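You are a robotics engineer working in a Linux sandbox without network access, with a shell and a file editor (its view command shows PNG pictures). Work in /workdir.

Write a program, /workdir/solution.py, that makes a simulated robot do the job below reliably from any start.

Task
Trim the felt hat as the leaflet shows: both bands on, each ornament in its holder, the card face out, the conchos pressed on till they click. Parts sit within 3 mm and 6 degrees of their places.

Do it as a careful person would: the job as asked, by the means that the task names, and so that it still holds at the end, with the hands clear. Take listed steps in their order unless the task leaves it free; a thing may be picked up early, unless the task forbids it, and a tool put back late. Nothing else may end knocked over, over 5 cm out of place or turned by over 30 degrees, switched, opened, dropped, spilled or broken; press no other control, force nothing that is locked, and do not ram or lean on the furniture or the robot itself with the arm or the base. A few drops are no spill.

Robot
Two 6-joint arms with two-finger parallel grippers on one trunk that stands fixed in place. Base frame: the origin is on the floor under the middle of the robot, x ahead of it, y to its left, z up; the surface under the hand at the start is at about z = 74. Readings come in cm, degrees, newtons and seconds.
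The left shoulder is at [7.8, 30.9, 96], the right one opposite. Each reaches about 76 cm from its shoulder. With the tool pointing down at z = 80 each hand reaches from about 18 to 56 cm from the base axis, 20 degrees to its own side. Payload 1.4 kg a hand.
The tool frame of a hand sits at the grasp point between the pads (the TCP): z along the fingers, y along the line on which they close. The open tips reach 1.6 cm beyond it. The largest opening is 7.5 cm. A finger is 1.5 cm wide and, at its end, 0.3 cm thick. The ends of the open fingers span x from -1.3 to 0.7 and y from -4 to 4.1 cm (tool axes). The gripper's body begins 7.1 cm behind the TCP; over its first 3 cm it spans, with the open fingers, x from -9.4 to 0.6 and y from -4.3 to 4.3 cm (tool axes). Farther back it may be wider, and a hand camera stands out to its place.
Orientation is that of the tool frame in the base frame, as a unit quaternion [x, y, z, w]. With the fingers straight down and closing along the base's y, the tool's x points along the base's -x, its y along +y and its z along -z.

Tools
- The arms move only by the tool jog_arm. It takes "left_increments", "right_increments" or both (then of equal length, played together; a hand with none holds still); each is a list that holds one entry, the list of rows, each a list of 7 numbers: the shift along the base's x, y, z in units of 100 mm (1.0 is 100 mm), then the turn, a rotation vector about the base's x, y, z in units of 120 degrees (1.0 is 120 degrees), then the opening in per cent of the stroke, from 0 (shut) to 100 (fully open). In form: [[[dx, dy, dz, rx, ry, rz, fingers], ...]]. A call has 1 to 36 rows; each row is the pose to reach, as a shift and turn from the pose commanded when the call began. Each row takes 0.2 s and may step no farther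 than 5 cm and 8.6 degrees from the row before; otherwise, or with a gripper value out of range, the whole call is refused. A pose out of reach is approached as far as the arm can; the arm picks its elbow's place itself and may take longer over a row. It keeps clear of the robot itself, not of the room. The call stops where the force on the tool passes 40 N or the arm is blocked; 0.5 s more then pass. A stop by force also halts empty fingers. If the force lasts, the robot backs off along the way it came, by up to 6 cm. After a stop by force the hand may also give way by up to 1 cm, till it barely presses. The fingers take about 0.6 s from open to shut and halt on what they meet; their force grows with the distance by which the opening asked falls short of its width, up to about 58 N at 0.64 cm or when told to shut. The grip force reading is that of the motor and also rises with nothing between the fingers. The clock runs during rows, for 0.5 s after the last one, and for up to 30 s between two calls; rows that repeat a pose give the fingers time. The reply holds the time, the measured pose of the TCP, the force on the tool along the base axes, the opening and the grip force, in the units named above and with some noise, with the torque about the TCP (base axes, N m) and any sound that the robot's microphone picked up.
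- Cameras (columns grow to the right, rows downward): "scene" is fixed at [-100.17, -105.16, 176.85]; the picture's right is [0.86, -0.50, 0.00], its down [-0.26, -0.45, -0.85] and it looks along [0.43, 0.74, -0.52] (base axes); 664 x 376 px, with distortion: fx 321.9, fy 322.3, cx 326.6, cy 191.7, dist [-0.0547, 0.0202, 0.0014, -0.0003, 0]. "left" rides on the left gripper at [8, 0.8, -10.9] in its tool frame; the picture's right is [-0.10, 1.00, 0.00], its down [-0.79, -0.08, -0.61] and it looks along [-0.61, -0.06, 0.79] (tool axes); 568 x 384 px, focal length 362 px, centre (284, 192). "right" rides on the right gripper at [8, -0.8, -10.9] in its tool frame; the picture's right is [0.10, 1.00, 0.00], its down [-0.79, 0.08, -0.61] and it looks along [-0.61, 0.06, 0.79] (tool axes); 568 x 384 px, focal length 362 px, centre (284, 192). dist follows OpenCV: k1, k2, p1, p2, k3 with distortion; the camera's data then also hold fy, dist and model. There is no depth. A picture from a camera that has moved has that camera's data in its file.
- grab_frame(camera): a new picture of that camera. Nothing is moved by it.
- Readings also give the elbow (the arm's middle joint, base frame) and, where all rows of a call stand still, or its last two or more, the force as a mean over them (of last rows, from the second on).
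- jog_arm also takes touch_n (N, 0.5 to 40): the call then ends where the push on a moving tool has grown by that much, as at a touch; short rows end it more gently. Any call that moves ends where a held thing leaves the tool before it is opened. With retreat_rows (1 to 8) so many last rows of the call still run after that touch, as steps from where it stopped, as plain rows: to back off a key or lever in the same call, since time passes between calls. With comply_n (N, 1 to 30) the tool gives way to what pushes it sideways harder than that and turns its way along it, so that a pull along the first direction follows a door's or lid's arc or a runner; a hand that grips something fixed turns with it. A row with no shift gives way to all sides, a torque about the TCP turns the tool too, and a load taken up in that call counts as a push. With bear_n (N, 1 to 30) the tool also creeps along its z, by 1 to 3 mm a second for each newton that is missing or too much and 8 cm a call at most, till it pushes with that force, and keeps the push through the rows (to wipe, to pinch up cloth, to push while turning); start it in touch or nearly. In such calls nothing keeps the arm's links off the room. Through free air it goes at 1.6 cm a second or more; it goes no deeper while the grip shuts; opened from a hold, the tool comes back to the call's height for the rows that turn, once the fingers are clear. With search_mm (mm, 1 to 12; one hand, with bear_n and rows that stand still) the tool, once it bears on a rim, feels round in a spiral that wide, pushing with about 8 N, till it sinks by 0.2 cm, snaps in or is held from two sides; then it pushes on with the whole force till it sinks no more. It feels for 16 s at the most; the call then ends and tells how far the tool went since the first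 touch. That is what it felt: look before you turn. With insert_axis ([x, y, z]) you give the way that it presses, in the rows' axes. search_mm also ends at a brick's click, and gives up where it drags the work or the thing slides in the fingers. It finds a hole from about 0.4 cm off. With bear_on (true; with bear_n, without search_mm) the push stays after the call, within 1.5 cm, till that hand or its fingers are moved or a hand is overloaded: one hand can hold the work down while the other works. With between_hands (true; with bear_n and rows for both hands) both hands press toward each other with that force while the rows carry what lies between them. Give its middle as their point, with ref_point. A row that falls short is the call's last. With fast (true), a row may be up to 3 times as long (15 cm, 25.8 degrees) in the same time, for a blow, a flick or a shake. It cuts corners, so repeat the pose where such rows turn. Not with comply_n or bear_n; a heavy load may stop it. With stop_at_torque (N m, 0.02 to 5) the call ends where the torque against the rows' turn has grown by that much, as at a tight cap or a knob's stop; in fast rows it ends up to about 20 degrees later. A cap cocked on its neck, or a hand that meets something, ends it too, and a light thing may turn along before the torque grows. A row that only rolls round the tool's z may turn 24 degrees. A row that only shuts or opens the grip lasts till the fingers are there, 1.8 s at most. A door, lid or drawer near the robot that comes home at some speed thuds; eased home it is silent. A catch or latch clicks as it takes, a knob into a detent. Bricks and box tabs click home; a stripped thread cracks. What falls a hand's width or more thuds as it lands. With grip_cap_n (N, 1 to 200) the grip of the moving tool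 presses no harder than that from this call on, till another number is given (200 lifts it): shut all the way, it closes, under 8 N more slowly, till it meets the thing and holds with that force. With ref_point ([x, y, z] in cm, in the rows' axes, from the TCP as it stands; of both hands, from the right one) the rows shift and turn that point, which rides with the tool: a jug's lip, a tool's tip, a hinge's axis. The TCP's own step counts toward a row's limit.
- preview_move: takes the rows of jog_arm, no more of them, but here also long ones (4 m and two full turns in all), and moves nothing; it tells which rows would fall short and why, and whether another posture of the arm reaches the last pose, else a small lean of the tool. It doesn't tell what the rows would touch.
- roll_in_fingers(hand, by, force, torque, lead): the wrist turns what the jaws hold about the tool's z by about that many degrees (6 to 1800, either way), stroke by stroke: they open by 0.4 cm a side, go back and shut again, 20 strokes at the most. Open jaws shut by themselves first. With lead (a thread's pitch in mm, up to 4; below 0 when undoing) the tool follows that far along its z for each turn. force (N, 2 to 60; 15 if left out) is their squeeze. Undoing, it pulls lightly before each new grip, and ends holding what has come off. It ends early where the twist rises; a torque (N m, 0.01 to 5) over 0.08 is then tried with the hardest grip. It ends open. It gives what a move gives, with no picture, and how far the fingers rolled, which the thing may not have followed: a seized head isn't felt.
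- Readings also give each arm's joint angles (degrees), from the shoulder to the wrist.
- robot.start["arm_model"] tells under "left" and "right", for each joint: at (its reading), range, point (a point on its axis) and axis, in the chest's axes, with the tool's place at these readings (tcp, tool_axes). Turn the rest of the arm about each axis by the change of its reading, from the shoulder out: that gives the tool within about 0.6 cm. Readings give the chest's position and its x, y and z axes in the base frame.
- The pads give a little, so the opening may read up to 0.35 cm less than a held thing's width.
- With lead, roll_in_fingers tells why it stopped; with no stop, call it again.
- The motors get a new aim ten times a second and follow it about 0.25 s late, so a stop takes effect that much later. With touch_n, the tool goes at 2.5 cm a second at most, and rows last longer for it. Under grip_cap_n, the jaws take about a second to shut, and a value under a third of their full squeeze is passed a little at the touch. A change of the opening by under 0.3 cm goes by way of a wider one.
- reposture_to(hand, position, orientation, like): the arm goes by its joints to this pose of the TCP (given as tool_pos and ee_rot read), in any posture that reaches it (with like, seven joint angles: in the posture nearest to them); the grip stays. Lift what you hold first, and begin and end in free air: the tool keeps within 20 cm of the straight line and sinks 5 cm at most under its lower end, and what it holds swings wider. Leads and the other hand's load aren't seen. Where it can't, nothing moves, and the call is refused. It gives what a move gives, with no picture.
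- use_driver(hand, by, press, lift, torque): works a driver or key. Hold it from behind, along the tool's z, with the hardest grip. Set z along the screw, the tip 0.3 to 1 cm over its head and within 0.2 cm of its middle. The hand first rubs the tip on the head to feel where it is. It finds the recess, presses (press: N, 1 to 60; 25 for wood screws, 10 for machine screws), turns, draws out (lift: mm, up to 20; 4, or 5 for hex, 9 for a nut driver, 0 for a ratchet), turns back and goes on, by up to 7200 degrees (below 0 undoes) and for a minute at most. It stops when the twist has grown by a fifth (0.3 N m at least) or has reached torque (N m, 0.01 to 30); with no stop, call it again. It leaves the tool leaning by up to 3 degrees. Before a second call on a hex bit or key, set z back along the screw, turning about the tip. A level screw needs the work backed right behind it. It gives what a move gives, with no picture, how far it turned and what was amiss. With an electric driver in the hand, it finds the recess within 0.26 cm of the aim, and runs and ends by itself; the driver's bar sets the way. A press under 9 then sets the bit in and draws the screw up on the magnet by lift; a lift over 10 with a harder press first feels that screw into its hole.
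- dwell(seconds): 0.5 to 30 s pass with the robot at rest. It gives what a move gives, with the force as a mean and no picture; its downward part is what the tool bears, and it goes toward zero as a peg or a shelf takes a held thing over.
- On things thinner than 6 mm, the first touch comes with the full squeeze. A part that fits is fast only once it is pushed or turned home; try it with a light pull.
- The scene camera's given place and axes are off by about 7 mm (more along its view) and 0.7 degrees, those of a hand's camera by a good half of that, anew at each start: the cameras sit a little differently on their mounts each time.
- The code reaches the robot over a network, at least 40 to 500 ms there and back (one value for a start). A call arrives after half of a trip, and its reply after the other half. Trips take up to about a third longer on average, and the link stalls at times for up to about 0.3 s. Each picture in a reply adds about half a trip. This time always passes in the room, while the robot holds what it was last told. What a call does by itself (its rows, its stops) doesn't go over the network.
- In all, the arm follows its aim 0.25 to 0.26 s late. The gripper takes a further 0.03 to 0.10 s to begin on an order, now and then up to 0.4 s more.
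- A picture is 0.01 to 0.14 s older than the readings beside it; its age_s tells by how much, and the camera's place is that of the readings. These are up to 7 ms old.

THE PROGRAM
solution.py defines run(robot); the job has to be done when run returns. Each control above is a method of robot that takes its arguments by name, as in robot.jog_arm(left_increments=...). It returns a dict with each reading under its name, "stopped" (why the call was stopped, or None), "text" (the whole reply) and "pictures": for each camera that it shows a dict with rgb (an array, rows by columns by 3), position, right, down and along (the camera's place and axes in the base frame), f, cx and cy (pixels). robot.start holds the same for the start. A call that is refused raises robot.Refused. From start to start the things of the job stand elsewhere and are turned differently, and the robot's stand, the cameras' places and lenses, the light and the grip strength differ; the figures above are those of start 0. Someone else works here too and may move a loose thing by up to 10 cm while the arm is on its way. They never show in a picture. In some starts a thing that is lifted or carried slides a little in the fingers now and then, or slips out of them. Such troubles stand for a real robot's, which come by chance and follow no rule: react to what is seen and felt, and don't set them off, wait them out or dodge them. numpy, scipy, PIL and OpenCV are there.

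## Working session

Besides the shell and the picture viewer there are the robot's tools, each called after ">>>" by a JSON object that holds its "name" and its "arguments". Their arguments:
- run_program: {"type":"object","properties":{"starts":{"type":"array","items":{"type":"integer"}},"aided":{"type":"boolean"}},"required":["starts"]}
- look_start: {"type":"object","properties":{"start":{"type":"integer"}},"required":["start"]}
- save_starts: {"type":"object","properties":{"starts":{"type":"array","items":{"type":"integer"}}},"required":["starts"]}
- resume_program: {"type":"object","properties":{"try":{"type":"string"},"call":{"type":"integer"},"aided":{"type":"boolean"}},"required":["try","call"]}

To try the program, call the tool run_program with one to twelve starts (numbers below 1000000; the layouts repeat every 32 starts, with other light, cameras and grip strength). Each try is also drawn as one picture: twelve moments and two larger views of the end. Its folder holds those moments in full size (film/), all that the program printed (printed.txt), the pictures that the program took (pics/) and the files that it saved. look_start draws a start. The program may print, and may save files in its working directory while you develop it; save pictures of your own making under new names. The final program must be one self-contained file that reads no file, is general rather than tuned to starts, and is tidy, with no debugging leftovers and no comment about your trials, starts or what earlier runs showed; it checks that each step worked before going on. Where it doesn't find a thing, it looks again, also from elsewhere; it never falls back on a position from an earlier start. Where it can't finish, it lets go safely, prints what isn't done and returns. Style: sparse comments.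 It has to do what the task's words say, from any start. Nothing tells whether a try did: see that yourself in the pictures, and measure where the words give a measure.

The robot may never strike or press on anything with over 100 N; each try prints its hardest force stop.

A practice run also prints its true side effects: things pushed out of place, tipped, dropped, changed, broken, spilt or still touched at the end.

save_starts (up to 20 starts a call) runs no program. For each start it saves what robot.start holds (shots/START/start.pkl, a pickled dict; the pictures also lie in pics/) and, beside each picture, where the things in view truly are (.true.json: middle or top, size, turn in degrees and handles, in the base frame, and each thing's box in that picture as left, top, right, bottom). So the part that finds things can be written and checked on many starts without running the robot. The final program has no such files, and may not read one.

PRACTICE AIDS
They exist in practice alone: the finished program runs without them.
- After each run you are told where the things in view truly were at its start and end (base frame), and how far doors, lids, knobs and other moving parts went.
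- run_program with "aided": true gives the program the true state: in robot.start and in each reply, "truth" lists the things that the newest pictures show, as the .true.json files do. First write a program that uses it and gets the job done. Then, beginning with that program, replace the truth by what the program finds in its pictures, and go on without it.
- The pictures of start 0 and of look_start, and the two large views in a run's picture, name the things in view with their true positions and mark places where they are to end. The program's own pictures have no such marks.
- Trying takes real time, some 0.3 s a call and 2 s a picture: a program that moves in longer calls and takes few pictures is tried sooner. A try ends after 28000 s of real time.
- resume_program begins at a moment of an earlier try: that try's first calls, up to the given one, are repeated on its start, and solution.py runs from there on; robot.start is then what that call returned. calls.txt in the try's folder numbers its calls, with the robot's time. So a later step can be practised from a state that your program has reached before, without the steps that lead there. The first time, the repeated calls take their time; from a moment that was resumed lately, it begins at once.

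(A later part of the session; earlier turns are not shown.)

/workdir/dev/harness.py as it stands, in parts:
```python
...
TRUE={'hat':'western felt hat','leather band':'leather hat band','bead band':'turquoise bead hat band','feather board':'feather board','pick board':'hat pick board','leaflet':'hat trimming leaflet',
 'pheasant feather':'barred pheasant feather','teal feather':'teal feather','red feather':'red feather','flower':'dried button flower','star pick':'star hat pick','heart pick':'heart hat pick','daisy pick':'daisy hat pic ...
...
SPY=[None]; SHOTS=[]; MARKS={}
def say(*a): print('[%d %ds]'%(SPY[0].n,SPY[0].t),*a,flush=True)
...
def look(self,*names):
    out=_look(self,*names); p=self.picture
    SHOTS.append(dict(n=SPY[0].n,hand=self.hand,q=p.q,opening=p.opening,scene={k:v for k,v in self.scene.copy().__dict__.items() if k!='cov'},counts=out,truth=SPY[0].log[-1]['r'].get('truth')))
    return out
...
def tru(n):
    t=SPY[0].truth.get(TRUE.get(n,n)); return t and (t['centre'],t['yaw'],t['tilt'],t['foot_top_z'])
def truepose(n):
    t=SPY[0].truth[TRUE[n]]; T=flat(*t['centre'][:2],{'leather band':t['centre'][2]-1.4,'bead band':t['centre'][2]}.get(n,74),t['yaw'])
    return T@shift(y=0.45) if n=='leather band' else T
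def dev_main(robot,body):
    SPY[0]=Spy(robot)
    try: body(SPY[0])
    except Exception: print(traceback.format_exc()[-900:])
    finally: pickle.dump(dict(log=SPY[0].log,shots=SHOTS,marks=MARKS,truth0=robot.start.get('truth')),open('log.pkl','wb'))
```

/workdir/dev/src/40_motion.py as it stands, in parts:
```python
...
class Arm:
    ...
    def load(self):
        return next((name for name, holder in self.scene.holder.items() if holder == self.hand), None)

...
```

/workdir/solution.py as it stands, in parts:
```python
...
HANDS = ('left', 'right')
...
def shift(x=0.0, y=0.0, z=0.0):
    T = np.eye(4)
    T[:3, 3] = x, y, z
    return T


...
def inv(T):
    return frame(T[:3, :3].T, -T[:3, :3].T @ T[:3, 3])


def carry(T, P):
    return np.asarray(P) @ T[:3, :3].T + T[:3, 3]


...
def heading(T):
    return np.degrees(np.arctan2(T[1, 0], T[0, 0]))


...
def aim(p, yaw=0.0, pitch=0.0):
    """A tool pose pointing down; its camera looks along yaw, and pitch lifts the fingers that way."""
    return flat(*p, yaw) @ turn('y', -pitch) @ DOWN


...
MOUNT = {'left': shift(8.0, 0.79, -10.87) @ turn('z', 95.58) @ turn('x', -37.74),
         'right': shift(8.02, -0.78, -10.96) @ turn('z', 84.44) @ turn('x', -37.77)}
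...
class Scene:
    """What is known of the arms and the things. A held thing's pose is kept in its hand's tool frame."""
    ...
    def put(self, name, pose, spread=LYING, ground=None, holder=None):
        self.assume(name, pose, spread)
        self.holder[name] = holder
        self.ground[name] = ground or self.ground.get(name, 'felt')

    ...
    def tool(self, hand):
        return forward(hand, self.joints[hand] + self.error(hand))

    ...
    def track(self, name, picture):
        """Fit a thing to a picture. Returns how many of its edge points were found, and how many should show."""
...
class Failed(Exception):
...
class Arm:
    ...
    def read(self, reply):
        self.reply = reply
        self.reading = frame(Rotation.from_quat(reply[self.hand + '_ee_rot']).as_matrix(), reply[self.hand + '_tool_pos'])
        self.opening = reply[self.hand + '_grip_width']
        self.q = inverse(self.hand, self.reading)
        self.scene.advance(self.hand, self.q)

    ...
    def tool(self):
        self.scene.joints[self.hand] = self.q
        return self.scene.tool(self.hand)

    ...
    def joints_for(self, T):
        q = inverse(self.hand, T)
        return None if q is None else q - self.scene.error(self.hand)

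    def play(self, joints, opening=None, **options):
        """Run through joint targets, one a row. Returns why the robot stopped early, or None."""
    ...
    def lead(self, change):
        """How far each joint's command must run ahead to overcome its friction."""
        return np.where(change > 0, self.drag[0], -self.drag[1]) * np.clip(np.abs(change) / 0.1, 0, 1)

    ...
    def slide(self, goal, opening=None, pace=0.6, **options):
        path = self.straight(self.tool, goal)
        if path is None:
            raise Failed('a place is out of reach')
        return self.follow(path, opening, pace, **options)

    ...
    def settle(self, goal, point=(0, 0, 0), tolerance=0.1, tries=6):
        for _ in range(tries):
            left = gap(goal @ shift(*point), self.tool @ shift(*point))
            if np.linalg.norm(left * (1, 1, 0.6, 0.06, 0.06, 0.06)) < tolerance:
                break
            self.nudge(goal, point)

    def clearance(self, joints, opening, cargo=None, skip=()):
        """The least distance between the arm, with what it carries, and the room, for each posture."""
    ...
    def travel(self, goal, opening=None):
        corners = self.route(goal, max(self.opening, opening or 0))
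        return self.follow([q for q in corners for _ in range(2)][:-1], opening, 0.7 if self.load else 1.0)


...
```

```bash
cd /workdir && cat dev/src/40_motion.py dev/harness.py dev/e6.py dev/load.py
```

```text
# ---------------------------------------------------------------- motion

STROKE = 7.5
DRAG = np.array([0.3, 0.9, 0.7, 0.55, 0.55, 0.6])
FINGER = np.array([(0.5, 0.15, 1.4, 0.2), (-0.5, 0.15, 1.3, 0.2), (0.5, 0.2, 0.4, 0.25), (-1.1, 0.2, 0.4, 0.25),
                   (0.5, 0.3, -0.8, 0.3), (-0.7, 0.3, -0.8, 0.3), (-1.9, 0.3, -0.8, 0.3),
                   (0.3, 0.55, -2.5, 0.5), (-1.6, 0.5, -2.5, 0.5), (-3.4, 0.45, -2.5, 0.45),
                   (0, 1.1, -4.4, 0.8), (-2.8, 1, -4.4, 0.8), (-5.6, 0.9, -4.3, 0.7),
                   (-0.3, 1.5, -6, 1.1), (-4.4, 1.5, -6, 1.1), (-8.5, 1.5, -6, 1.1)])
PALM = np.array([(x, y, -8.6, 1.5) for x in (-8, -4.4, -0.9) for y in (-2.9, 0, 2.9)]
                + [(-4.4, 0, -12, 3.2), (-4.4, 0, -16.6, 3.5), (3.5, 0, -12.5, 2), (8.6, 0, -11.8, 2.7)])


class Failed(Exception):
    pass


class Arm:
    def __init__(self, robot, scene, hand):
        self.robot, self.scene, self.hand = robot, scene, hand
        self.read(robot.start)
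        self.sent, self.asked = self.reading, self.opening
        self.drag = np.array([DRAG, DRAG])
        self.picture = self.develop(robot.start)

    def read(self, reply):
        self.reply = reply
        self.reading = frame(Rotation.from_quat(reply[self.hand + '_ee_rot']).as_matrix(), reply[self.hand + '_tool_pos'])
        self.opening = reply[self.hand + '_grip_width']
        self.q = inverse(self.hand, self.reading)
        self.scene.advance(self.hand, self.q)

    def develop(self, reply):
        return Picture(self.hand, reply['pictures'][self.hand], self.q, self.opening)

    def look(self, *names):
        """Take a picture and fit the things in it. Returns (found, expected) edge points by name."""
        self.picture = self.develop(self.robot.grab_frame(camera=self.hand))
        rest = [name for name, holder in self.scene.holder.items() if name not in names and not holder]
        return {name: self.scene.track(name, self.picture) for name in (*names, *rest)}

    @property
    def tool(self):
        self.scene.joints[self.hand] = self.q
        return self.scene.tool(self.hand)

    @property
    def load(self):
        return next((name for name, holder in self.scene.holder.items() if holder == self.hand), None)

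    def joints_for(self, T):
        q = inverse(self.hand, T)
        return None if q is None else q - self.scene.error(self.hand)

    def play(self, joints, opening=None, **options):
        """Run through joint targets, one a row. Returns why the robot stopped early, or None."""
        self.asked = self.asked if opening is None else opening
        poses, last = [], self.sent
        for T in (forward(self.hand, q) for q in joints):
            d = gap(T, last)
            n = int(max(np.linalg.norm(d[:3]) / 4.5, np.linalg.norm(d[3:]) / 8)) + 1
            poses += [moved(last, d * k / n) for k in range(1, n + 1)]
            last = T
        for k in range(0, len(poses), 36):
            rows = [[*map(float, gap(T, self.sent) / (10, 10, 10, 120, 120, 120)),
                     float(np.clip(100 * self.asked / STROKE, 0, 100))] for T in poses[k:k + 36]]
            self.read(self.robot.jog_arm(**{self.hand + '_increments': [rows]}, **options))
            self.sent = poses[k:k + 36][-1]
            if self.reply['stopped'] or 'short' in self.reply['text']:
                self.sent = self.reading
                return self.reply['stopped'] or 'a row fell short'
        return None

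    def lead(self, change):
        """How far each joint's command must run ahead to overcome its friction."""
        return np.where(change > 0, self.drag[0], -self.drag[1]) * np.clip(np.abs(change) / 0.1, 0, 1)

    def follow(self, path, opening=None, pace=1.0, **options):
        joints, last = [], self.q
        for q in path:
            speed = max(np.linalg.norm(gap(forward(self.hand, q), forward(self.hand, last))[:3]) / 2.2, np.abs(q - last).max() / 6)
            n = int(speed / pace) + 1
            joints += [last + (q - last) * k / n + self.lead(q - last) for k in range(1, n + 1)]
            last = q
        return self.play(joints + joints[-1:], opening, **options)

    def straight(self, start, goal):
        d = gap(goal, start)
        n = int(max(np.linalg.norm(d[:3]), np.linalg.norm(d[3:]) / 4)) + 1
        path = [self.joints_for(moved(start, d * k / n)) for k in range(1, n + 1)]
        return path if min(map(slack, path)) > 0.5 else None

    def slide(self, goal, opening=None, pace=0.6, **options):
        path = self.straight(self.tool, goal)
        if path is None:
            raise Failed('a place is out of reach')
        return self.follow(path, opening, pace, **options)

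    def set_fingers(self, opening, **options):
        return self.play([self.q] * 4, opening, **options)

    def nudge(self, goal, point=(0, 0, 0)):
        """One small step that brings a point of the tool to its goal; returns what is left of the way."""
        at = shift(*point)
        error = self.scene.error(self.hand)
        now = forward(self.hand, self.q + error) @ at
        J = np.array([gap(forward(self.hand, self.q + error + 0.01 * e) @ at, now) / 0.01 for e in np.eye(6)]).T
        weight = np.array([1, 1, 0.6, 0.08, 0.08, 0.08])
        J, want, free = J * weight[:, None], gap(goal @ at, now) * weight, np.ones(6)
        for _ in range(3):
            change = np.linalg.solve((J * free).T @ (J * free) + 3e-4 * np.eye(6), (J * free).T @ want)
            free *= np.abs(change) > (0.05, 0.15, 0.12, 0.15, 0.35, 0.35)
        change *= free
        before, command = self.q, self.q + change + self.lead(change)
        self.play([command])
        lag, went = (command - self.q) * np.sign(change), (self.q - before) * np.sign(change)
        for k in np.flatnonzero(change):
            way = int(change[k] < 0)
            learnt = 0.3 * self.drag[way, k] + 0.7 * lag[k] if went[k] > 0.06 else self.drag[way, k] + 0.15
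            self.drag[way, k] = np.clip(learnt, 0.2 * DRAG[k], 2 * DRAG[k])
        return gap(goal @ at, self.tool @ at)[:3]

    def settle(self, goal, point=(0, 0, 0), tolerance=0.1, tries=6):
        for _ in range(tries):
            left = gap(goal @ shift(*point), self.tool @ shift(*point))
            if np.linalg.norm(left * (1, 1, 0.6, 0.06, 0.06, 0.06)) < tolerance:
                break
            self.nudge(goal, point)

    def clearance(self, joints, opening, cargo=None, skip=()):
        """The least distance between the arm, with what it carries, and the room, for each posture."""
        finger = FINGER + (0, opening / 2, 0, 0)
        balls = np.vstack([finger, finger * (1, -1, 1, 1), PALM] + ([] if cargo is None else [cargo]))
        points = []
        for q in joints:
            _, elbow, wrist, _, tool = links(self.hand, q + self.scene.error(self.hand))
            points.append(np.r_[carry(tool, balls[:, :3]), np.linspace(wrist[:3, 3], elbow[:3, 3], 6)])
        return (self.scene.distance(np.array(points), skip) - np.r_[balls[:, 3], [4] * 6]).min(1)

    def cargo(self):
        if self.load:
            balls = KINDS[self.load].balls
            return np.c_[carry(self.scene.value[self.load], balls[:, :3]), balls[:, 3]]

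    def route(self, goal, opening):
        """A short path through free air, by up to two raised stops."""
        start, end = self.q, self.joints_for(goal)
        if slack(end) < 0.5:
            raise Failed('a place is out of reach')
        cargo, rng = self.cargo(), np.random.default_rng(0)
        room = self.clearance([start, end], opening, cargo)
        ends = np.array([self.tool[:3, 3], goal[:3, 3]])
        best, cheapest = None, np.inf
        for attempt in range(400):
            stops = [self.joints_for(shift(*(BASE[self.hand] - T[:3, 3]) * (1, 1, 0) * rng.uniform(0, 0.4) * (rng.random() < 0.6)
                                           + rng.normal(0, 1, 3) * attempt / 60 + (0, 0, rng.uniform(0, 14))) @ T)
                     for T in (self.tool, goal) if attempt and rng.random() < 0.8]
            if min(map(slack, stops), default=9) < 3:
                continue
            corners = np.array([start, *stops, end])
            lengths = np.abs(np.diff(corners, axis=0) * (1, 1, 1, 0.6, 0.6, 0.3)).max(1)
            if lengths.sum() < cheapest:
                path = np.vstack([np.linspace(a, b, int(n / 1.5) + 3)[1:] for a, b, n in zip(corners, corners[1:], lengths)])
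                places = np.array([forward(self.hand, q + self.scene.error(self.hand))[:3, 3] for q in path])
                wanted = np.minimum(2.2, (room + 0.25 * np.linalg.norm(places[:, None] - ends, axis=2)).min(1) - 0.3)
                if (self.clearance(path, opening, cargo) > wanted).all():
                    best, cheapest = corners[1:], lengths.sum()
            if best is not None and (attempt == 0 or attempt > 60):
                return best
        raise Failed('there is no free way')

    def travel(self, goal, opening=None):
        corners = self.route(goal, max(self.opening, opening or 0))
        return self.follow([q for q in corners for _ in range(2)][:-1], opening, 0.7 if self.load else 1.0)


# ======== dev harness (not part of the final program)
import pickle, traceback, zlib, base64, time
np.set_printoptions(precision=2,suppress=True,linewidth=200)
TRUE={'hat':'western felt hat','leather band':'leather hat band','bead band':'turquoise bead hat band','feather board':'feather board','pick board':'hat pick board','leaflet':'hat trimming leaflet',
 'pheasant feather':'barred pheasant feather','teal feather':'teal feather','red feather':'red feather','flower':'dried button flower','star pick':'star hat pick','heart pick':'heart hat pick','daisy pick':'daisy hat pick','card':'small playing card'}
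class Spy:
    def __init__(s,robot):
        s.r=robot; s.start=robot.start; s.Refused=robot.Refused; s.log=[]; s.truth={}; s.n=0; s.scene=None; s.note(robot.start); s.t=0
    def note(s,r):
        for t in r.get('truth',[]): s.truth[t['name'] if 'concho' not in t['name'] else ('concho',len([1 for u in r['truth'][:r['truth'].index(t)] if 'concho' in u['name']]))]=t
    def __getattr__(s,name):
        def call(**kw):
            r=getattr(s.r,name)(**kw); s.n+=1; s.note(r); s.t=r.get('time',s.t)
            s.log.append(dict(n=s.n,name=name,kw=kw,r={k:v for k,v in r.items() if k!='pictures'}))
            if r.get('stopped') or 'sound' in r.get('text','') or 'short' in r.get('text',''): say('CALL',[l[:150] for l in r['text'].splitlines() if not l.startswith(('left','right','chest','time','truth'))])
            return r
        return call
SPY=[None]; SHOTS=[]; MARKS={}
def say(*a): print('[%d %ds]'%(SPY[0].n,SPY[0].t),*a,flush=True)
_look=Arm.look
def look(self,*names):
    out=_look(self,*names); p=self.picture
    SHOTS.append(dict(n=SPY[0].n,hand=self.hand,q=p.q,opening=p.opening,scene={k:v for k,v in self.scene.copy().__dict__.items() if k!='cov'},counts=out,truth=SPY[0].log[-1]['r'].get('truth')))
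    return out
Arm.look=look
def tru(n):
    t=SPY[0].truth.get(TRUE.get(n,n)); return t and (t['centre'],t['yaw'],t['tilt'],t['foot_top_z'])
def truepose(n):
    t=SPY[0].truth[TRUE[n]]; T=flat(*t['centre'][:2],{'leather band':t['centre'][2]-1.4,'bead band':t['centre'][2]}.get(n,74),t['yaw'])
    return T@shift(y=0.45) if n=='leather band' else T
def dev_main(robot,body):
    SPY[0]=Spy(robot)
    try: body(SPY[0])
    except Exception: print(traceback.format_exc()[-900:])
    finally: pickle.dump(dict(log=SPY[0].log,shots=SHOTS,marks=MARKS,truth0=robot.start.get('truth')),open('log.pkl','wb'))
def setup(robot):
    sc=Scene(); A={h:Arm(robot,sc,h) for h in HANDS}
    for h in HANDS: sc.track('fingers',A[h].picture)
    for n in ('feather board','pick board','leather band','bead band','hat'): sc.put(n,truepose(n),(.05,.05,.02,.03,.03,.4),'table' if n=='hat' else 'felt')
    for h,b,r in (('left','feather board','leather band'),('right','pick board','bead band')):
        c=sc[r][:3,3]
        for dx,dy,z,yaw in ((-1,0,99,0),(2,4,94,-55),(2,-4,94,55)):
            A[h].travel(aim((c[0]+dx,c[1]+dy,z),yaw)); say(h,{k:v for k,v in A[h].look(b,r,'fingers').items() if v[1]})
    return sc,A
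def rel(n):
    return gap(inv(truepose('hat'))@truepose(n),np.eye(4))[[0,1,2,5]],tru(n)[2]
def body(robot):
    sc,A=setup(robot); L,R=A['left'],A['right']
    R.travel(aim((24,-42,100)))
    for a,n,end,dz,seat,pitch in ((L,'leather band',-9.71,2.87,.5,10),(R,'bead band',9.97,0.5,3.8,10)):
        G=shift(end,0,dz+0.25)@aim((0,0,0),90,pitch)
        a.travel(shift(z=5)@sc[n]@G,3); a.look(n); a.slide(shift(z=2.2)@sc[n]@G,2.2); a.look(n); a.settle(shift(z=2)@sc[n]@G)
        a.slide(sc[n]@G); a.settle(sc[n]@G); a.look(); say('pre',gap(a.tool,sc[n]@G))
        a.set_fingers(0,grip_cap_n=30); a.set_fingers(0); say('grip',a.opening,a.reply[a.hand+'_gripper_force']); a.look(); say(tru(n))
        sc.put(n,inv(a.tool)@sc[n],(.3,.3,.3,3,3,3),holder=a.hand)
        a.slide(shift(z=4)@a.tool); say(a.look(n)[n],tru(n),gap(sc[n],truepose(n)))
        goal=lambda z: sc['hat']@shift(z=z)@inv(sc.value[n])
        a.travel(goal(13.5)); say({k:v for k,v in a.look('hat',n).items() if v[1]},rel(n))
        for z in (12.5,9,7,6,5,4.2,3.5):
            if z<seat+1.5: break
            a.slide(goal(z)); a.settle(goal(z),sc.value[n][:3,3],tries=2); sc.doubt(n,(.03,.03,.03,.3,.3,.3)); sc.doubt('hat',(.05,.05,0,0,0,.1)); c=a.look('hat',n)
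            say(z,c['hat'],c[n],rel(n),gap(inv(sc['hat'])@sc[n],np.eye(4)),tru('hat')[:2],a.reply[a.hand+'_wrist_force'])
        a.set_fingers(1.3); sc.put(n,sc['hat']@shift(z=seat),(.2,.2,.3,1,1,2),'hat'); a.look(); say('rel',rel(n),tru('hat')[:2])
        a.slide(shift(z=9)@a.tool); say(a.look('hat',n)[n],rel(n),gap(inv(sc['hat'])@sc[n],np.eye(4)),tru('hat')[:2])
        h=sc['hat'][:3,3]; a.travel(aim((h[0]-8,h[1]+(8 if a is L else -8),92),-45 if a is L else 45),0); a.look('hat',n)
        a.travel(aim((24,42 if a is L else -42,100)))
def run(robot): dev_main(robot,body)
import sys,pickle,glob,time,os
for f in sorted(glob.glob('/workdir/dev/src/[0-9]*.py')): exec(compile(open(f).read(),f,'exec'))
np.set_printoptions(precision=2,suppress=True,linewidth=200)
TRUE={'hat':'western felt hat','leather band':'leather hat band','bead band':'turquoise bead hat band','feather board':'feather board','pick board':'hat pick board','leaflet':'hat trimming leaflet',
 'pheasant feather':'barred pheasant feather','teal feather':'teal feather','red feather':'red feather','flower':'dried button flower','star pick':'star hat pick','heart pick':'heart hat pick','daisy pick':'daisy hat pick','card':'small playing card'}
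def readq(r,h): return inverse(h,frame(Rotation.from_quat(r[h+'_ee_rot']).as_matrix(),r[h+'_tool_pos']))
def oldlog(f,n=None):
    st,L=pickle.load(open(f,'rb')); S=[e for e in L if e['kind']=='shot'][:n]; tr={}
    for r in [st]+[e['g'] for e in S]:
        for t in r.get('truth',[]): tr[t['name'] if 'concho' not in t['name'] else ('concho',)+tuple(t['centre'])]=t
    return st,[Picture(e['h'],e['g']['pictures'][e['h']],readq(e['r'],e['h']),e['r'][e['h']+'_grip_width']) for e in S],tr
def truepose(n,tr):
    t=tr[TRUE[n]]; T=flat(*t['centre'][:2],{'leather band':74.8,'bead band':76}.get(n,74),t['yaw'])
    return T@shift(y=0.45) if n=='leather band' else T
def overlay(sc,p,k=2,names=None):
    I=cv2.resize(np.clip(p.rgb,0,255).astype(np.uint8),None,fx=k,fy=k,interpolation=cv2.INTER_CUBIC)
    for n in names or sc.holder:
        eye=sc.eye(n,p.hand); E=sc.in_view(n,p,eye)
        if not len(E): continue
        _,u,nn,_=sight(E,eye,p); o,s=p.find_edges(u,nn,contrasts(E,sc.ground.get(n,'felt')),2,.65*(n=='hat'))
        for a,ok in zip(u,(s>.1)&(abs(o)<.9)): cv2.circle(I,tuple(np.rint((a+.5)*k-.5).astype(int)),1,(0,255,0) if ok else (255,0,255),-1)
    return I
def tile(ims,cols,out='/workdir/tmp/a.png'):
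    ims=list(ims); ims+=[0*ims[0]]*(-len(ims)%cols); cv2.imwrite(out,np.vstack([np.hstack(ims[i:i+cols]) for i in range(0,len(ims),cols)])[...,::-1])
```

View /workdir/start0/pics/000_scene.png

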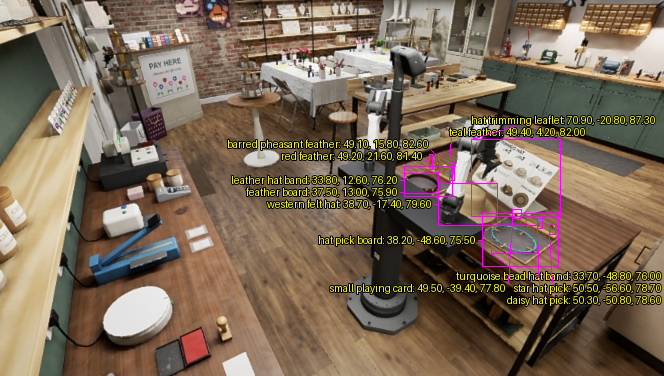

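```bash
cd /workdir && ls runs/011_start7 runs/011_start7/pics runs/011_start7/film && cat runs/011_start7/printed.txt | cut -c1-220 && cat sheet.py
```

```text
runs/011_start7:
calls.txt
film
film.png
log.pkl
pics
printed.txt
solution.py

runs/011_start7/film:
00_0s.png
01_13s.png
02_28s.png
03_38s.png
04_51s.png
05_62s.png
06_68s.png
07_79s.png
08_89s.png
09_104s.png
10_116s.png
11_128s.png

runs/011_start7/pics:
000_left.json
000_left.png
000_right.json
000_right.png
000_scene.json
000_scene.png
002_left.json
002_left.png
005_left.json
005_left.png
007_left.json
007_left.png
010_right.json
010_right.png
012_right.json
012_right.png
015_right.json
015_right.png
019_left.json
019_left.png
021_left.json
021_left.png
027_left.json
027_left.png
030_left.json
030_left.png
033_left.json
033_left.png
036_left.json
036_left.png
040_left.json
040_left.png
045_left.json
045_left.png
049_left.json
049_left.png
054_left.json
054_left.png
058_left.json
058_left.png
063_left.json
063_left.png
067_left.json
067_left.png
070_left.json
070_left.png
072_left.json
072_left.png
075_left.json
075_left.png
079_right.json
079_right.png
081_right.json
081_right.png
094_right.json
094_right.png
098_right.json
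098_right.png
100_right.json
100_right.png
103_right.json
103_right.png
107_right.json
107_right.png
112_right.json
112_right.png
115_right.json
115_right.png
120_right.json
120_right.png
122_right.json
122_right.png
124_right.json
124_right.png
127_right.json
127_right.png
[2 3s] left {'feather board': (86, 93), 'leather band': (82, 85), 'fingers': (65, 70), 'hat': (43, 45)}
[4 6s] left {'feather board': (83, 99), 'leather band': (87, 103), 'fingers': (61, 70), 'hat': (34, 34)}
[6 11s] left {'feather board': (93, 100), 'leather band': (99, 111), 'fingers': (60, 70), 'hat': (14, 14)}
[8 13s] right {'pick board': (89, 96), 'bead band': (72, 74), 'fingers': (65, 70), 'hat': (76, 78)}
[10 16s] right {'pick board': (91, 101), 'bead band': (75, 76), 'fingers': (69, 70)}
[12 21s] right {'pick board': (89, 99), 'bead band': (79, 80), 'fingers': (70, 70), 'hat': (44, 44)}
[22 33s] pre [ 0.01 -0.    0.    0.18 -0.26  0.03]
[24 36s] grip 0.33 27.9
[25 36s] ([29.5, 22.6, 77.4], -86.0, 7, [74.6, 80.2])
[27 38s] (0, 50) ([29.5, 22.6, 81.4], -86.0, 6, [78.6, 84.2]) [-0.55  0.02 -1.21  0.05 -0.42 -4.15]
[29 45s] {'hat': (21, 28), 'leather band': (0, 55), 'feather board': (25, 28)} (array([ 0.27,  0.05, 13.9 ,  4.  ]), 6)
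[33 48s] 12.5 (21, 27) (0, 43) (array([ 0.26,  0.65, 13.3 ,  5.  ]), 6) [ 0.11 -0.11 12.59  0.12 -0.14 -0.21] ([38.0, -7.4, 79.6], -90.0) [-0.3, -0.2, 0.9]
[37 51s] 9 (17, 22) (0, 48) (array([0.16, 0.55, 9.7 , 5.  ]), 6) [ 0.07 -0.11  8.97  0.03  0.05 -0.01] ([38.0, -7.4, 79.6], -90.0) [-5.7, 4.9, -0.9]
[41 54s] 7 (18, 19) (0, 41) (array([-0.04,  0.75,  7.7 ,  5.  ]), 6) [-0.12 -0.    6.91 -0.08  0.09  0.06] ([38.0, -7.4, 79.6], -90.0) [-2.4, -0.2, -0.4]
[45 57s] 6 (16, 18) (16, 32) (array([-0.03,  0.65,  6.8 ,  4.  ]), 6) [ 0.08  0.24  6.32 -2.21 -1.71  2.03] ([38.0, -7.4, 79.6], -90.0) [-0.6, -0.5, -0.2]
[49 60s] 5 (18, 18) (0, 30) (array([-0.12,  0.35,  5.4 ,  2.  ]), 4) [-0.09 -0.02  4.9  -0.05  0.15  0.04] ([38.0, -7.4, 79.6], -90.0) [-2.6, 4.9, -1.3]
[53 63s] 4.2 (18, 18) (0, 31) (array([-0.32,  0.35,  5.  ,  2.  ]), 3) [-0.29 -0.01  4.44  0.06  0.57  0.11] ([38.0, -7.4, 79.6], -90.0) [-0.9, 3.0, 4.0]
[57 66s] 3.5 (17, 17) (0, 31) (array([-0.32,  0.35,  4.9 ,  2.  ]), 4) [-0.31  0.    4.36  0.09  0.63  0.13] ([38.0, -7.4, 79.6], -90.0) [-2.7, 5.0, 7.7]
[59 68s] rel (array([-0.4 ,  0.05,  4.2 ,  0.  ]), 6) ([38.0, -7.8, 79.6], -90.0)
[61 71s] (0, 12) (array([ 0.05, -0.05,  0.5 , -5.  ]), 0) [-0.   -0.05  0.5   0.    0.    0.  ] ([38.2, -7.3, 79.6], -91.0)
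[79 91s] pre [-0.11  0.2   0.6   0.28  0.12 -0.38]
[81 94s] grip 0.68 32.9
[82 94s] ([29.5, -40.0, 76.0], -98.0, 0, [75.6, 76.4])
[84 96s] (18, 40) ([29.4, -40.0, 79.8], -98.0, 0, [79.3, 80.2]) [-0.18 -0.    0.2   0.35  0.19  4.5 ]
[86 104s] {'hat': (35, 37), 'bead band': (0, 46), 'pick board': (21, 25), 'leather band': (0, 18)} (array([ 0.5 ,  0.21, 12.6 , -5.  ]), 1)
[90 107s] 12.5 (36, 39) (0, 50) (array([ 0.2,  0. , 12.1, -4. ]), 1) [ 0.2  -0.03 12.35 -0.2  -0.4  -0.04] ([38.2, -7.3, 79.6], -91.0) [-2.0, -0.7, -1.1]
[94 110s] 9 (35, 37) (16, 22) (array([ 0.2, -0.1,  8.4, -4. ]), 1) [ 0.21 -0.08  8.64 -0.33 -0.15 -0.95] ([38.2, -7.3, 79.6], -91.0) [1.7, 0.8, -2.9]
[97 113s] 7 (34, 37) (0, 22) (array([ 0.1,  0.1,  6.8, -3. ]), 1) [ 0.13  0.02  6.84 -0.   -0.21  0.12] ([38.2, -7.3, 79.6], -91.0) [2.3, 1.1, -2.1]
[101 116s] 6 (36, 37) (0, 22) (array([ 0.3 ,  0.11,  6.  , -4.  ]), 1) [ 0.27  0.14  6.07  0.2  -0.67 -0.04] ([38.2, -7.3, 79.6], -91.0) [-1.5, -1.4, 5.3]
[103 117s] rel (array([ 0.4 , -0.09,  5.9 , -2.  ]), 2) ([38.2, -7.1, 79.6], -91.0)
[105 121s] (11, 20) (array([ 0.1,  0. ,  3.7, -1. ]), 0) [ 0.11 -0.05  3.79 -0.04  0.01 -0.05] ([38.2, -7.6, 79.6], -91.0)
import sys,cv2,numpy as np
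out=sys.argv[1]; cols=int(sys.argv[2]); sc=float(sys.argv[3]); fs=sys.argv[4:]
ims=[]
for f in fs:
    i=cv2.imread(f)
    i=cv2.resize(i,None,fx=sc,fy=sc,interpolation=cv2.INTER_CUBIC if sc>1 else cv2.INTER_AREA)
    cv2.putText(i,f.split('/')[-1][:-4],(3,14),cv2.FONT_HERSHEY_SIMPLEX,0.5,(0,255,0),1)
    ims.append(i)
H=max(i.shape[0] for i in ims); W=max(i.shape[1] for i in ims)
ims=[cv2.copyMakeBorder(i,0,H-i.shape[0],0,W-i.shape[1],cv2.BORDER_CONSTANT) for i in ims]
while len(ims)%cols: ims.append(np.zeros_like(ims[0]))
cv2.imwrite(out,np.vstack([np.hstack(ims[k:k+cols]) for k in range(0,len(ims),cols)]))
```

```bash
cd /workdir && P=runs/011_start7/pics && python3 sheet.py tmp/a.png 3 1 $P/002_left.png $P/021_left.png $P/030_left.png $P/033_left.png $P/036_left.png $P/045_left.png $P/058_left.png $P/072_left.png $P/075_left.png $P/103_right.png $P/124_right.png $P/127_right.png
```

```text
(no output)
```

View /workdir/tmp/a.png

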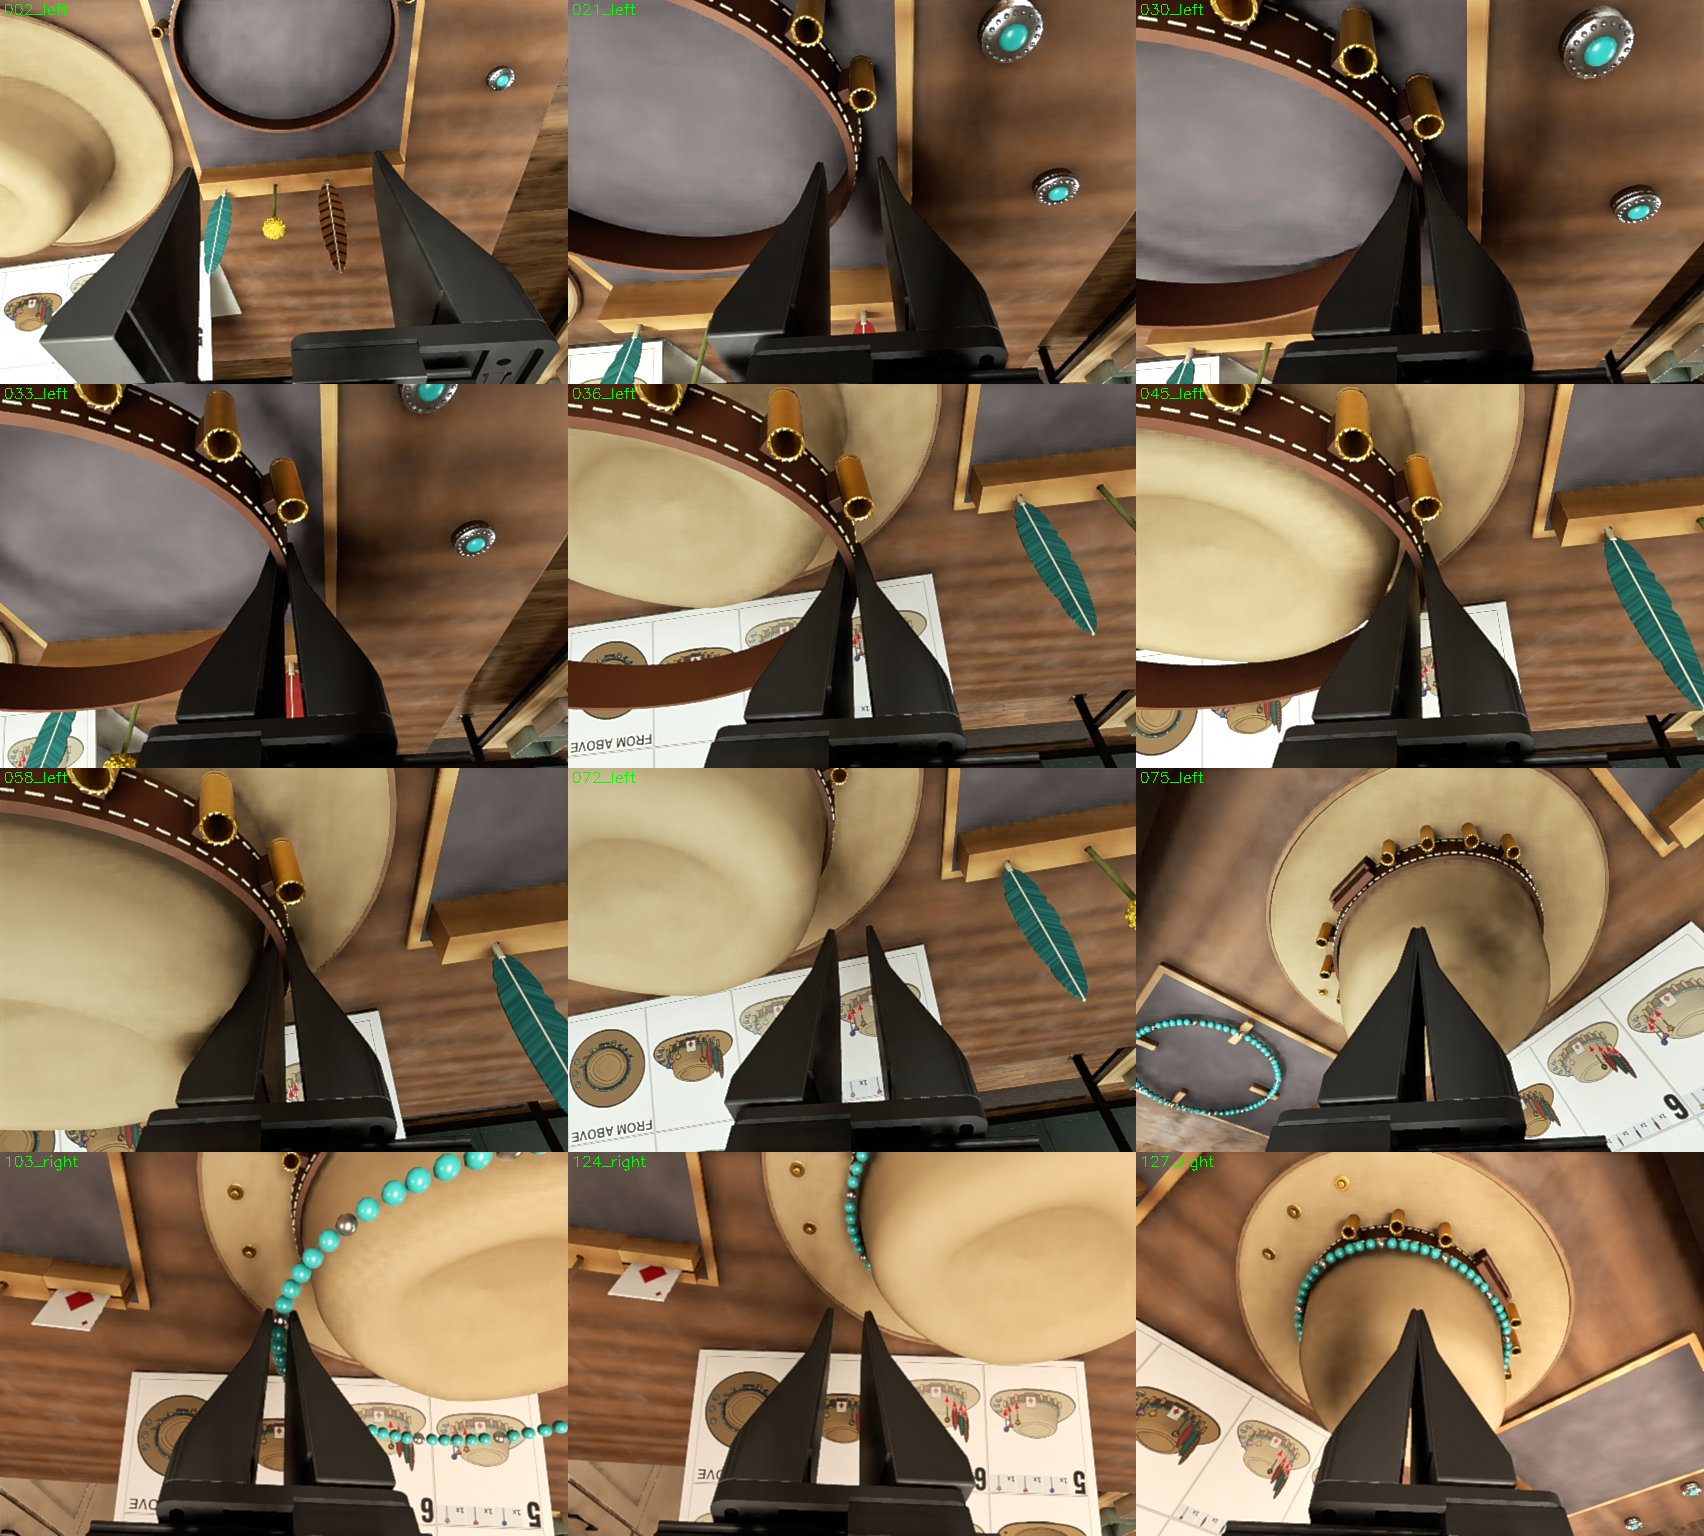

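```bash
cd /workdir && tail -3 runs/011_start7/calls.txt | cut -c1-200 && python3 - <<'E'
import json,glob,pickle
import numpy as np
L=pickle.load(open('runs/011_start7/log.pkl','rb'))
tr={}
for t in L['truth0']: tr[t['name']]=t
for e in L['log']:
    for t in e['r'].get('truth',[]): tr[t['name']]=t
for k,t in tr.items(): print({a:b for a,b in t.items() if a not in('box','boxes')})
print(L['log'][-1]['r']['text'][:1500])
E
python3 - <<'E'
import json,glob
for s in list(range(32))+[37]:
    tr={}
    for f in glob.glob(f'/workdir/shots/{s}/**/*.true.json',recursive=True):
        j=json.load(open(f)); j=j if isinstance(j,list) else j.get('things',j)
        for t in j: tr[t['name']]=t
    if not tr: continue
    g=lambda n: '%3.0f,%3.0f,%4.0f'%(*tr[n]['centre'][:2],tr[n]['yaw']) if n in tr else '     -      '
    print('%2d'%s,'hat',g('western felt hat'),' fb',g('feather board'),' pb',g('hat pick board'),' leaf',g('hat trimming leaflet'))
E
```

```text
106 123.6 s jog_arm
107 123.7 s grab_frame
108 127.5 s jog_arm
{'name': 'western felt hat', 'centre': [38.2, -7.6, 79.6], 'size': [32.2, 29.4, 11.2], 'yaw': -91.0, 'tilt': 0, 'foot_top_z': [74.0, 85.2]}
{'name': 'leather hat band', 'centre': [37.7, -7.7, 75.9], 'size': [22.1, 18.6, 2.8], 'yaw': -96.0, 'tilt': 0, 'foot_top_z': [74.5, 77.3]}
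{'name': 'turquoise bead hat band', 'centre': [38.2, -7.7, 77.7], 'size': [20.6, 17.9, 0.8], 'yaw': -92.0, 'tilt': 0, 'foot_top_z': [77.3, 78.1]}
{'name': 'barred pheasant feather', 'centre': [44.1, 25.8, 82.6], 'size': [2.5, 0.4, 15.6], 'yaw': -90.0, 'tilt': 2, 'foot_top_z': [74.8, 90.4]}
{'name': 'teal feather', 'centre': [44.4, 14.2, 82.0], 'size': [2.5, 0.4, 14.3], 'yaw': -90.0, 'tilt': 1, 'foot_top_z': [74.8, 89.1]}
{'name': 'red feather', 'centre': [44.2, 31.6, 81.4], 'size': [2.5, 0.4, 13.2], 'yaw': -90.0, 'tilt': 1, 'foot_top_z': [74.8, 88.0]}
{'name': 'dried button flower', 'centre': [44.2, 20.0, 80.3], 'size': [2.1, 2.1, 11.0], 'yaw': -90.0, 'tilt': 1, 'foot_top_z': [74.8, 85.9]}
{'name': 'star hat pick', 'centre': [44.5, -49.6, 78.7], 'size': [2.4, 0.6, 7.8], 'yaw': -94.0, 'tilt': 4, 'foot_top_z': [74.7, 82.7]}
{'name': 'heart hat pick', 'centre': [45.3, -38.1, 78.5], 'size': [2.1, 0.6, 7.4], 'yaw': -94.0, 'tilt': 4, 'foot_top_z': [74.7, 82.2]}
{'name': 'daisy hat pick', 'centre': [44.8, -43.8, 78.6], 'size': [2.2, 0.6, 7.7], 'yaw': -94.0, 'tilt': 3, 'foot_top_z': [74.7, 82.6]}
{'name': 'small playing card', 'centre': [45.4, -32.4, 77.8], 'size': [3.8, 0.1, 6.0], 'yaw': -94.0, 'tilt': 2, 'foot_top_z': [74.8, 80.8]}
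{'name': 'silver concho', 'centre': [25.9, 39.5, 74.5], 'size': [2.4, 2.4, 1.0], 'yaw': 126.0, 'tilt': 0, 'foot_top_z': [74.0, 75.0]}
{'name': 'hat pick board', 'centre': [33.2, -40.3, 75.5], 'size': [25.0, 30.0, 3.0], 'yaw': -94.0, 'tilt': 0, 'foot_top_z': [74.0, 77.0]}
{'name': 'feather board', 'centre': [32.5, 23.0, 75.9], 'size': [25.0, 30.0, 3.8], 'yaw': -90.0, 'tilt': 0, 'foot_top_z': [74.0, 77.8]}
{'name': 'hat trimming leaflet', 'centre': [66.6, -11.2, 87.3], 'size': [42.0, 19.3, 26.5], 'yaw': -86.0, 'tilt': 0, 'foot_top_z': [74.0, 100.5]}
time: 127.5
left_tool_pos: [23.54, 41.44, 100.01]
left_ee_rot: [0.003, 1.0, -0.024, 0.0]
left_wrist_force: [2.5, 0.1, -1.2]
left_wrist_torque: [0.06, -0.03, 0.08]
left_grip_width: 0.0
left_gripper_force: 0.2
left_joint angles: [-29.1, -4.1, 0.0, 104.0, 81.4, 87.6, -29.4]
left_elbow: [6.32, 30.1, 121.92]
right_tool_pos: [23.8, -41.87, 100.34]
right_ee_rot: [-0.007, 1.0, -0.001, 0.008]
right_wrist_force: [0.3, 0.8, -3.2]
right_wrist_torque: [-0.04, 0.0, -0.05]
right_grip_width: 0.01
right_gripper_force: 0.1
right_joint angles: [-28.3, -5.1, 0.0, 104.0, 80.3, 89.6, -29.1]
right_elbow: [5.45, -29.7, 122.27]
right joints allow a turn about the tool's z of: [160.0, -90.0]
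chest position: [-0.01, 0.01, 96.01]
chest axes: [[1.0, 0.0, 0.0], [0.0, 1.0, 0.0], [0.0, 0.0, 1.0]]
 0 hat  39,-17,  90  fb  38, 13, -90  pb  38,-49, -88  leaf  71,-21,-104
 1 hat  48, -8, -88  fb  43, 24, -95  pb  40,-42, -85  leaf      -      
 2 hat  42, -9, -90  fb  38, 22, -92  pb  36,-41, -94  leaf      -      
 3 hat  36,-14, -90  fb  31, 18, -95  pb  32,-47, -81  leaf  64,-14, -87
 4 hat  39, -5, -87  fb  32, 28, -90  pb  33,-36, -91  leaf      -      
 6 hat  38,-14, -90  fb  32, 17, -91  pb  31,-45, -92  leaf  66,-12, -92
 7 hat  38, -7, -90  fb  32, 23, -90  pb  33,-40, -94  leaf      -      
 8 hat  42, -4, -90  fb  37, 29, -90  pb  36,-35, -86  leaf      -      
 9 hat  39,-10, -88  fb  32, 21, -91  pb  32,-41, -90  leaf      -      
10 hat  38, -9, -90  fb  30, 22, -92  pb  33,-41, -81  leaf      -      
11 hat  35, -5,   5  fb  32, 28, -90  pb  30,-35, -91  leaf      -      
12 hat  48, -9, -87  fb  41, 25, -98  pb  42,-40, -91  leaf      -      
13 hat  48, -4, -90  fb  40, 31, -90  pb  42,-35, -88  leaf      -      
14 hat  36,-10, -91  fb  32, 24, -86  pb  33,-41, -86  leaf  67, -9, -94
15 hat  43,-14, -90  fb  38, 18, -90  pb  38,-45, -92  leaf      -      
16 hat  37, -4, -90  fb  31, 28, -89  pb  32,-36, -93  leaf      -      
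17 hat  42, -4, -90  fb  37, 28, -87  pb  37,-36, -87  leaf  70, -5, -91
18 hat  41,-20, -89  fb  36, 12, -90  pb  36,-50, -88  leaf      -      
19 hat  42, -9, -90  fb  37, 22, -92  pb  36,-40, -88  leaf      -      
20 hat  43,-21,  -4  fb  42, 13, -90  pb  42,-51, -90  leaf      -      
21 hat  45, -8, 178  fb  41, 22, -90  pb  43,-39, -93  leaf      -      
22 hat  48,-14, -90  fb  42, 18, -86  pb  43,-45, -88  leaf      -      
23 hat  42,-13, -88  fb  38, 18, -90  pb  36,-46, -82  leaf      -      
24 hat  47,-18, -93  fb  41, 15, -93  pb  41,-50, -87  leaf      -      
25 hat  48,-13, -90  fb  42, 21, -91  pb  43,-46, -94  leaf      -      
26 hat  48,-14, -90  fb  41, 17, -90  pb  42,-46, -85  leaf      -      
27 hat  42,-19, -90  fb  37, 15, -82  pb  37,-51, -83  leaf      -      
28 hat  38,-14, -90  fb  31, 17, -90  pb  33,-46, -85  leaf      -      
29 hat  39,  1, -91  fb  32, 33, -94  pb  30,-30, -88  leaf      -      
30 hat  44,-10, -87  fb  38, 23, -90  pb  35,-42, -88  leaf      -      
31 hat  36, -9, -89  fb  31, 26, -97  pb  33,-40, -89  leaf      -      
37 hat  38, -8, -87  fb  32, 26, -96  pb  31,-41, -96  leaf      -      
```

```bash
cd /workdir
python3 - <<'E'
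import re
s=open('/workdir/dev/harness.py').read()
s=s.replace("s.r=robot; s.start=robot.start;","s.r=robot; s.start=dict(robot.start);")
s=s.replace("    try: body(SPY[0])","""    if not robot.start.get('pictures',{}).get('left') or not robot.start['pictures'].get('right'):
        SPY[0].start['pictures']={c:SPY[0].grab_frame(camera=c)['pictures'][c] for c in ('scene','left','right')}
    try: body(SPY[0])""")
s=s.replace("def truepose(n):\n    t=SPY[0].truth[TRUE[n]];","def truepose(n):\n    t=SPY[0].truth[TRUE[n]];")
s+='''
def setup(robot):
    sc=Scene(); A={h:Arm(robot,sc,h) for h in HANDS}
    for h in HANDS: sc.track('fingers',A[h].picture)
    for n in ('feather board','pick board','hat','leather band','bead band'): sc.put(n,truepose(n),(.05,.05,.02,.03,.03,.4),'table' if n=='hat' else 'hat' if 'band' in n and np.hypot(*(truepose(n)-truepose('hat'))[:2,3])<3 else 'felt')
    for h,b in (('left','feather board'),('right','pick board')):
        c=carry(sc[b],(0,-4,0))
        for dx,dy,z,yaw in ((-1,0,99,0),(2,4,94,-55),(2,-4,94,55)):
            A[h].travel(aim((c[0]+dx,c[1]+dy,z),yaw),7.5); r=A[h].look(b,'fingers')
        say(h,{k:v for k,v in r.items() if v[1]})
    return sc,A
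def gaze(a,target,dist,yaw,tilt,row=130):
    """tool pose whose camera sees target at distance dist, looking along yaw, tilt from the vertical"""
    off=np.degrees(np.arctan2(row-192,362))
    T=aim((0,0,0),yaw,tilt-37.7-off)
    d=np.array([np.sin(np.radians(tilt))*np.cos(np.radians(yaw)),np.sin(np.radians(tilt))*np.sin(np.radians(yaw)),-np.cos(np.radians(tilt))])
    return shift(*(np.array(target)-dist*d-(T@MOUNT[a.hand])[:3,3]))@T
def visit(a,T,*names,opening=7.5):
    try:
        if a.clearance([a.joints_for(T)],opening)[0]<1.5: raise Failed('tight')
        a.travel(T,opening); return a.look(*names)
    except Exception as e: say('skip',repr(e)[:60])
'''
open('/workdir/dev/harness.py','w').write(s)
E
cat > dev/e7.py <<'E'
def body(robot):
    sc,A=setup(robot); L,R=A['left'],A['right']
    on=np.hypot(*(sc['leather band']-sc['hat'])[:2,3])<3
    if on:
        for a,b,zs in ((L,'feather board',(9.5,9.5,9.5,9.5)),(R,'pick board',(5.5,)*4)):
            for x in (-8.7,-2.9,2.9,8.7):
                p=carry(sc[b],(x,11.8,zs[0]))
                visit(a,gaze(a,p,24 if a is L else 20.5,0,66,150),b); say(a.hand,x)
            for yaw in (-45,45):
                visit(a,gaze(a,carry(sc[b],(0,11.8,zs[0])),27,yaw,52,130),b)
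            if a is L:
                c=tru('concho') if 0 else [t for k,t in SPY[0].truth.items() if isinstance(k,tuple)][0]['centre']
                for yaw,tilt,d in ((0,20,18),(0,45,20),(60,55,22)): visit(a,gaze(a,c,d,yaw,tilt,130),b); say('concho',c)
            a.travel(aim((24,42 if a is L else -42,100)))
        for a,s in ((L,1),(R,-1)):
            for (x,y,z),yaw,tilt,d in (((0,-9,3),0,30,24),((0,-9,3),-80*s,25,22),((-7*s,-7,3),-30*s,35,22),((0,0,6),-45*s,62,34),((0,0,6),-80*s,65,32),((-10*s,0,2),-70*s,40,22),((0,-5,6),-20*s,55,30)):
                r=visit(a,gaze(a,carry(sc['hat'],(x*1,y,z)),d,yaw,tilt,110),'hat','leather band'); say(a.hand,r and {k:v for k,v in r.items() if v[1] and 'board' not in k})
            a.travel(aim((24,42 if a is L else -42,100)))
    else:
        a=R; L.travel(aim((24,42,100)))
        for x,y in ((0,0),(3,0),(5,0),(6.5,0),(0,2),(0,3.5),(0,5)):
            p=carry(sc['hat'],(x,y,14)); a.travel(aim(p,0),0); a.look('hat'); a.settle(aim(p,0))
            f=[]
            for z in np.arange(13.4,9.5,-.4):
                a.play([a.joints_for(aim(carry(sc['hat'],(x,y,z)),0))+a.lead(a.joints_for(aim(carry(sc['hat'],(x,y,z)),0))-a.q)]); f.append((z,a.tool[2,3]-74,a.reply['right_wrist_force'][2]))
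                if f[-1][1]-z>1.1: break
            say(x,y,np.array(f)[-3:].ravel(),carry(inv(sc['hat']),a.tool[:3,3])); a.look('hat'); a.slide(aim(p,0))
        p=carry(sc['hat'],(-12.5,0,4)); yaw=heading(sc['hat']); yaw=0
        a.travel(aim(p,0),0); a.look('hat'); f=[]
        for z in np.arange(3.2,0,-.3):
            a.play([a.joints_for(aim((*p[:2],74+z),0))+a.lead(a.joints_for(aim((*p[:2],74+z),0))-a.q)]); f.append((z,a.tool[2,3]-74,a.reply['right_wrist_force'][2]))
            if f[-1][1]-z>1.1: break
        say(np.array(f).ravel()); a.look('hat'); a.slide(aim(p,0))
def run(robot): dev_main(robot,body)
E
cat dev/src/[0-9]*.py dev/harness.py dev/e7.py > solution.py && python3 -c "import ast;ast.parse(open('solution.py').read())"
```

```text
(no output)
```

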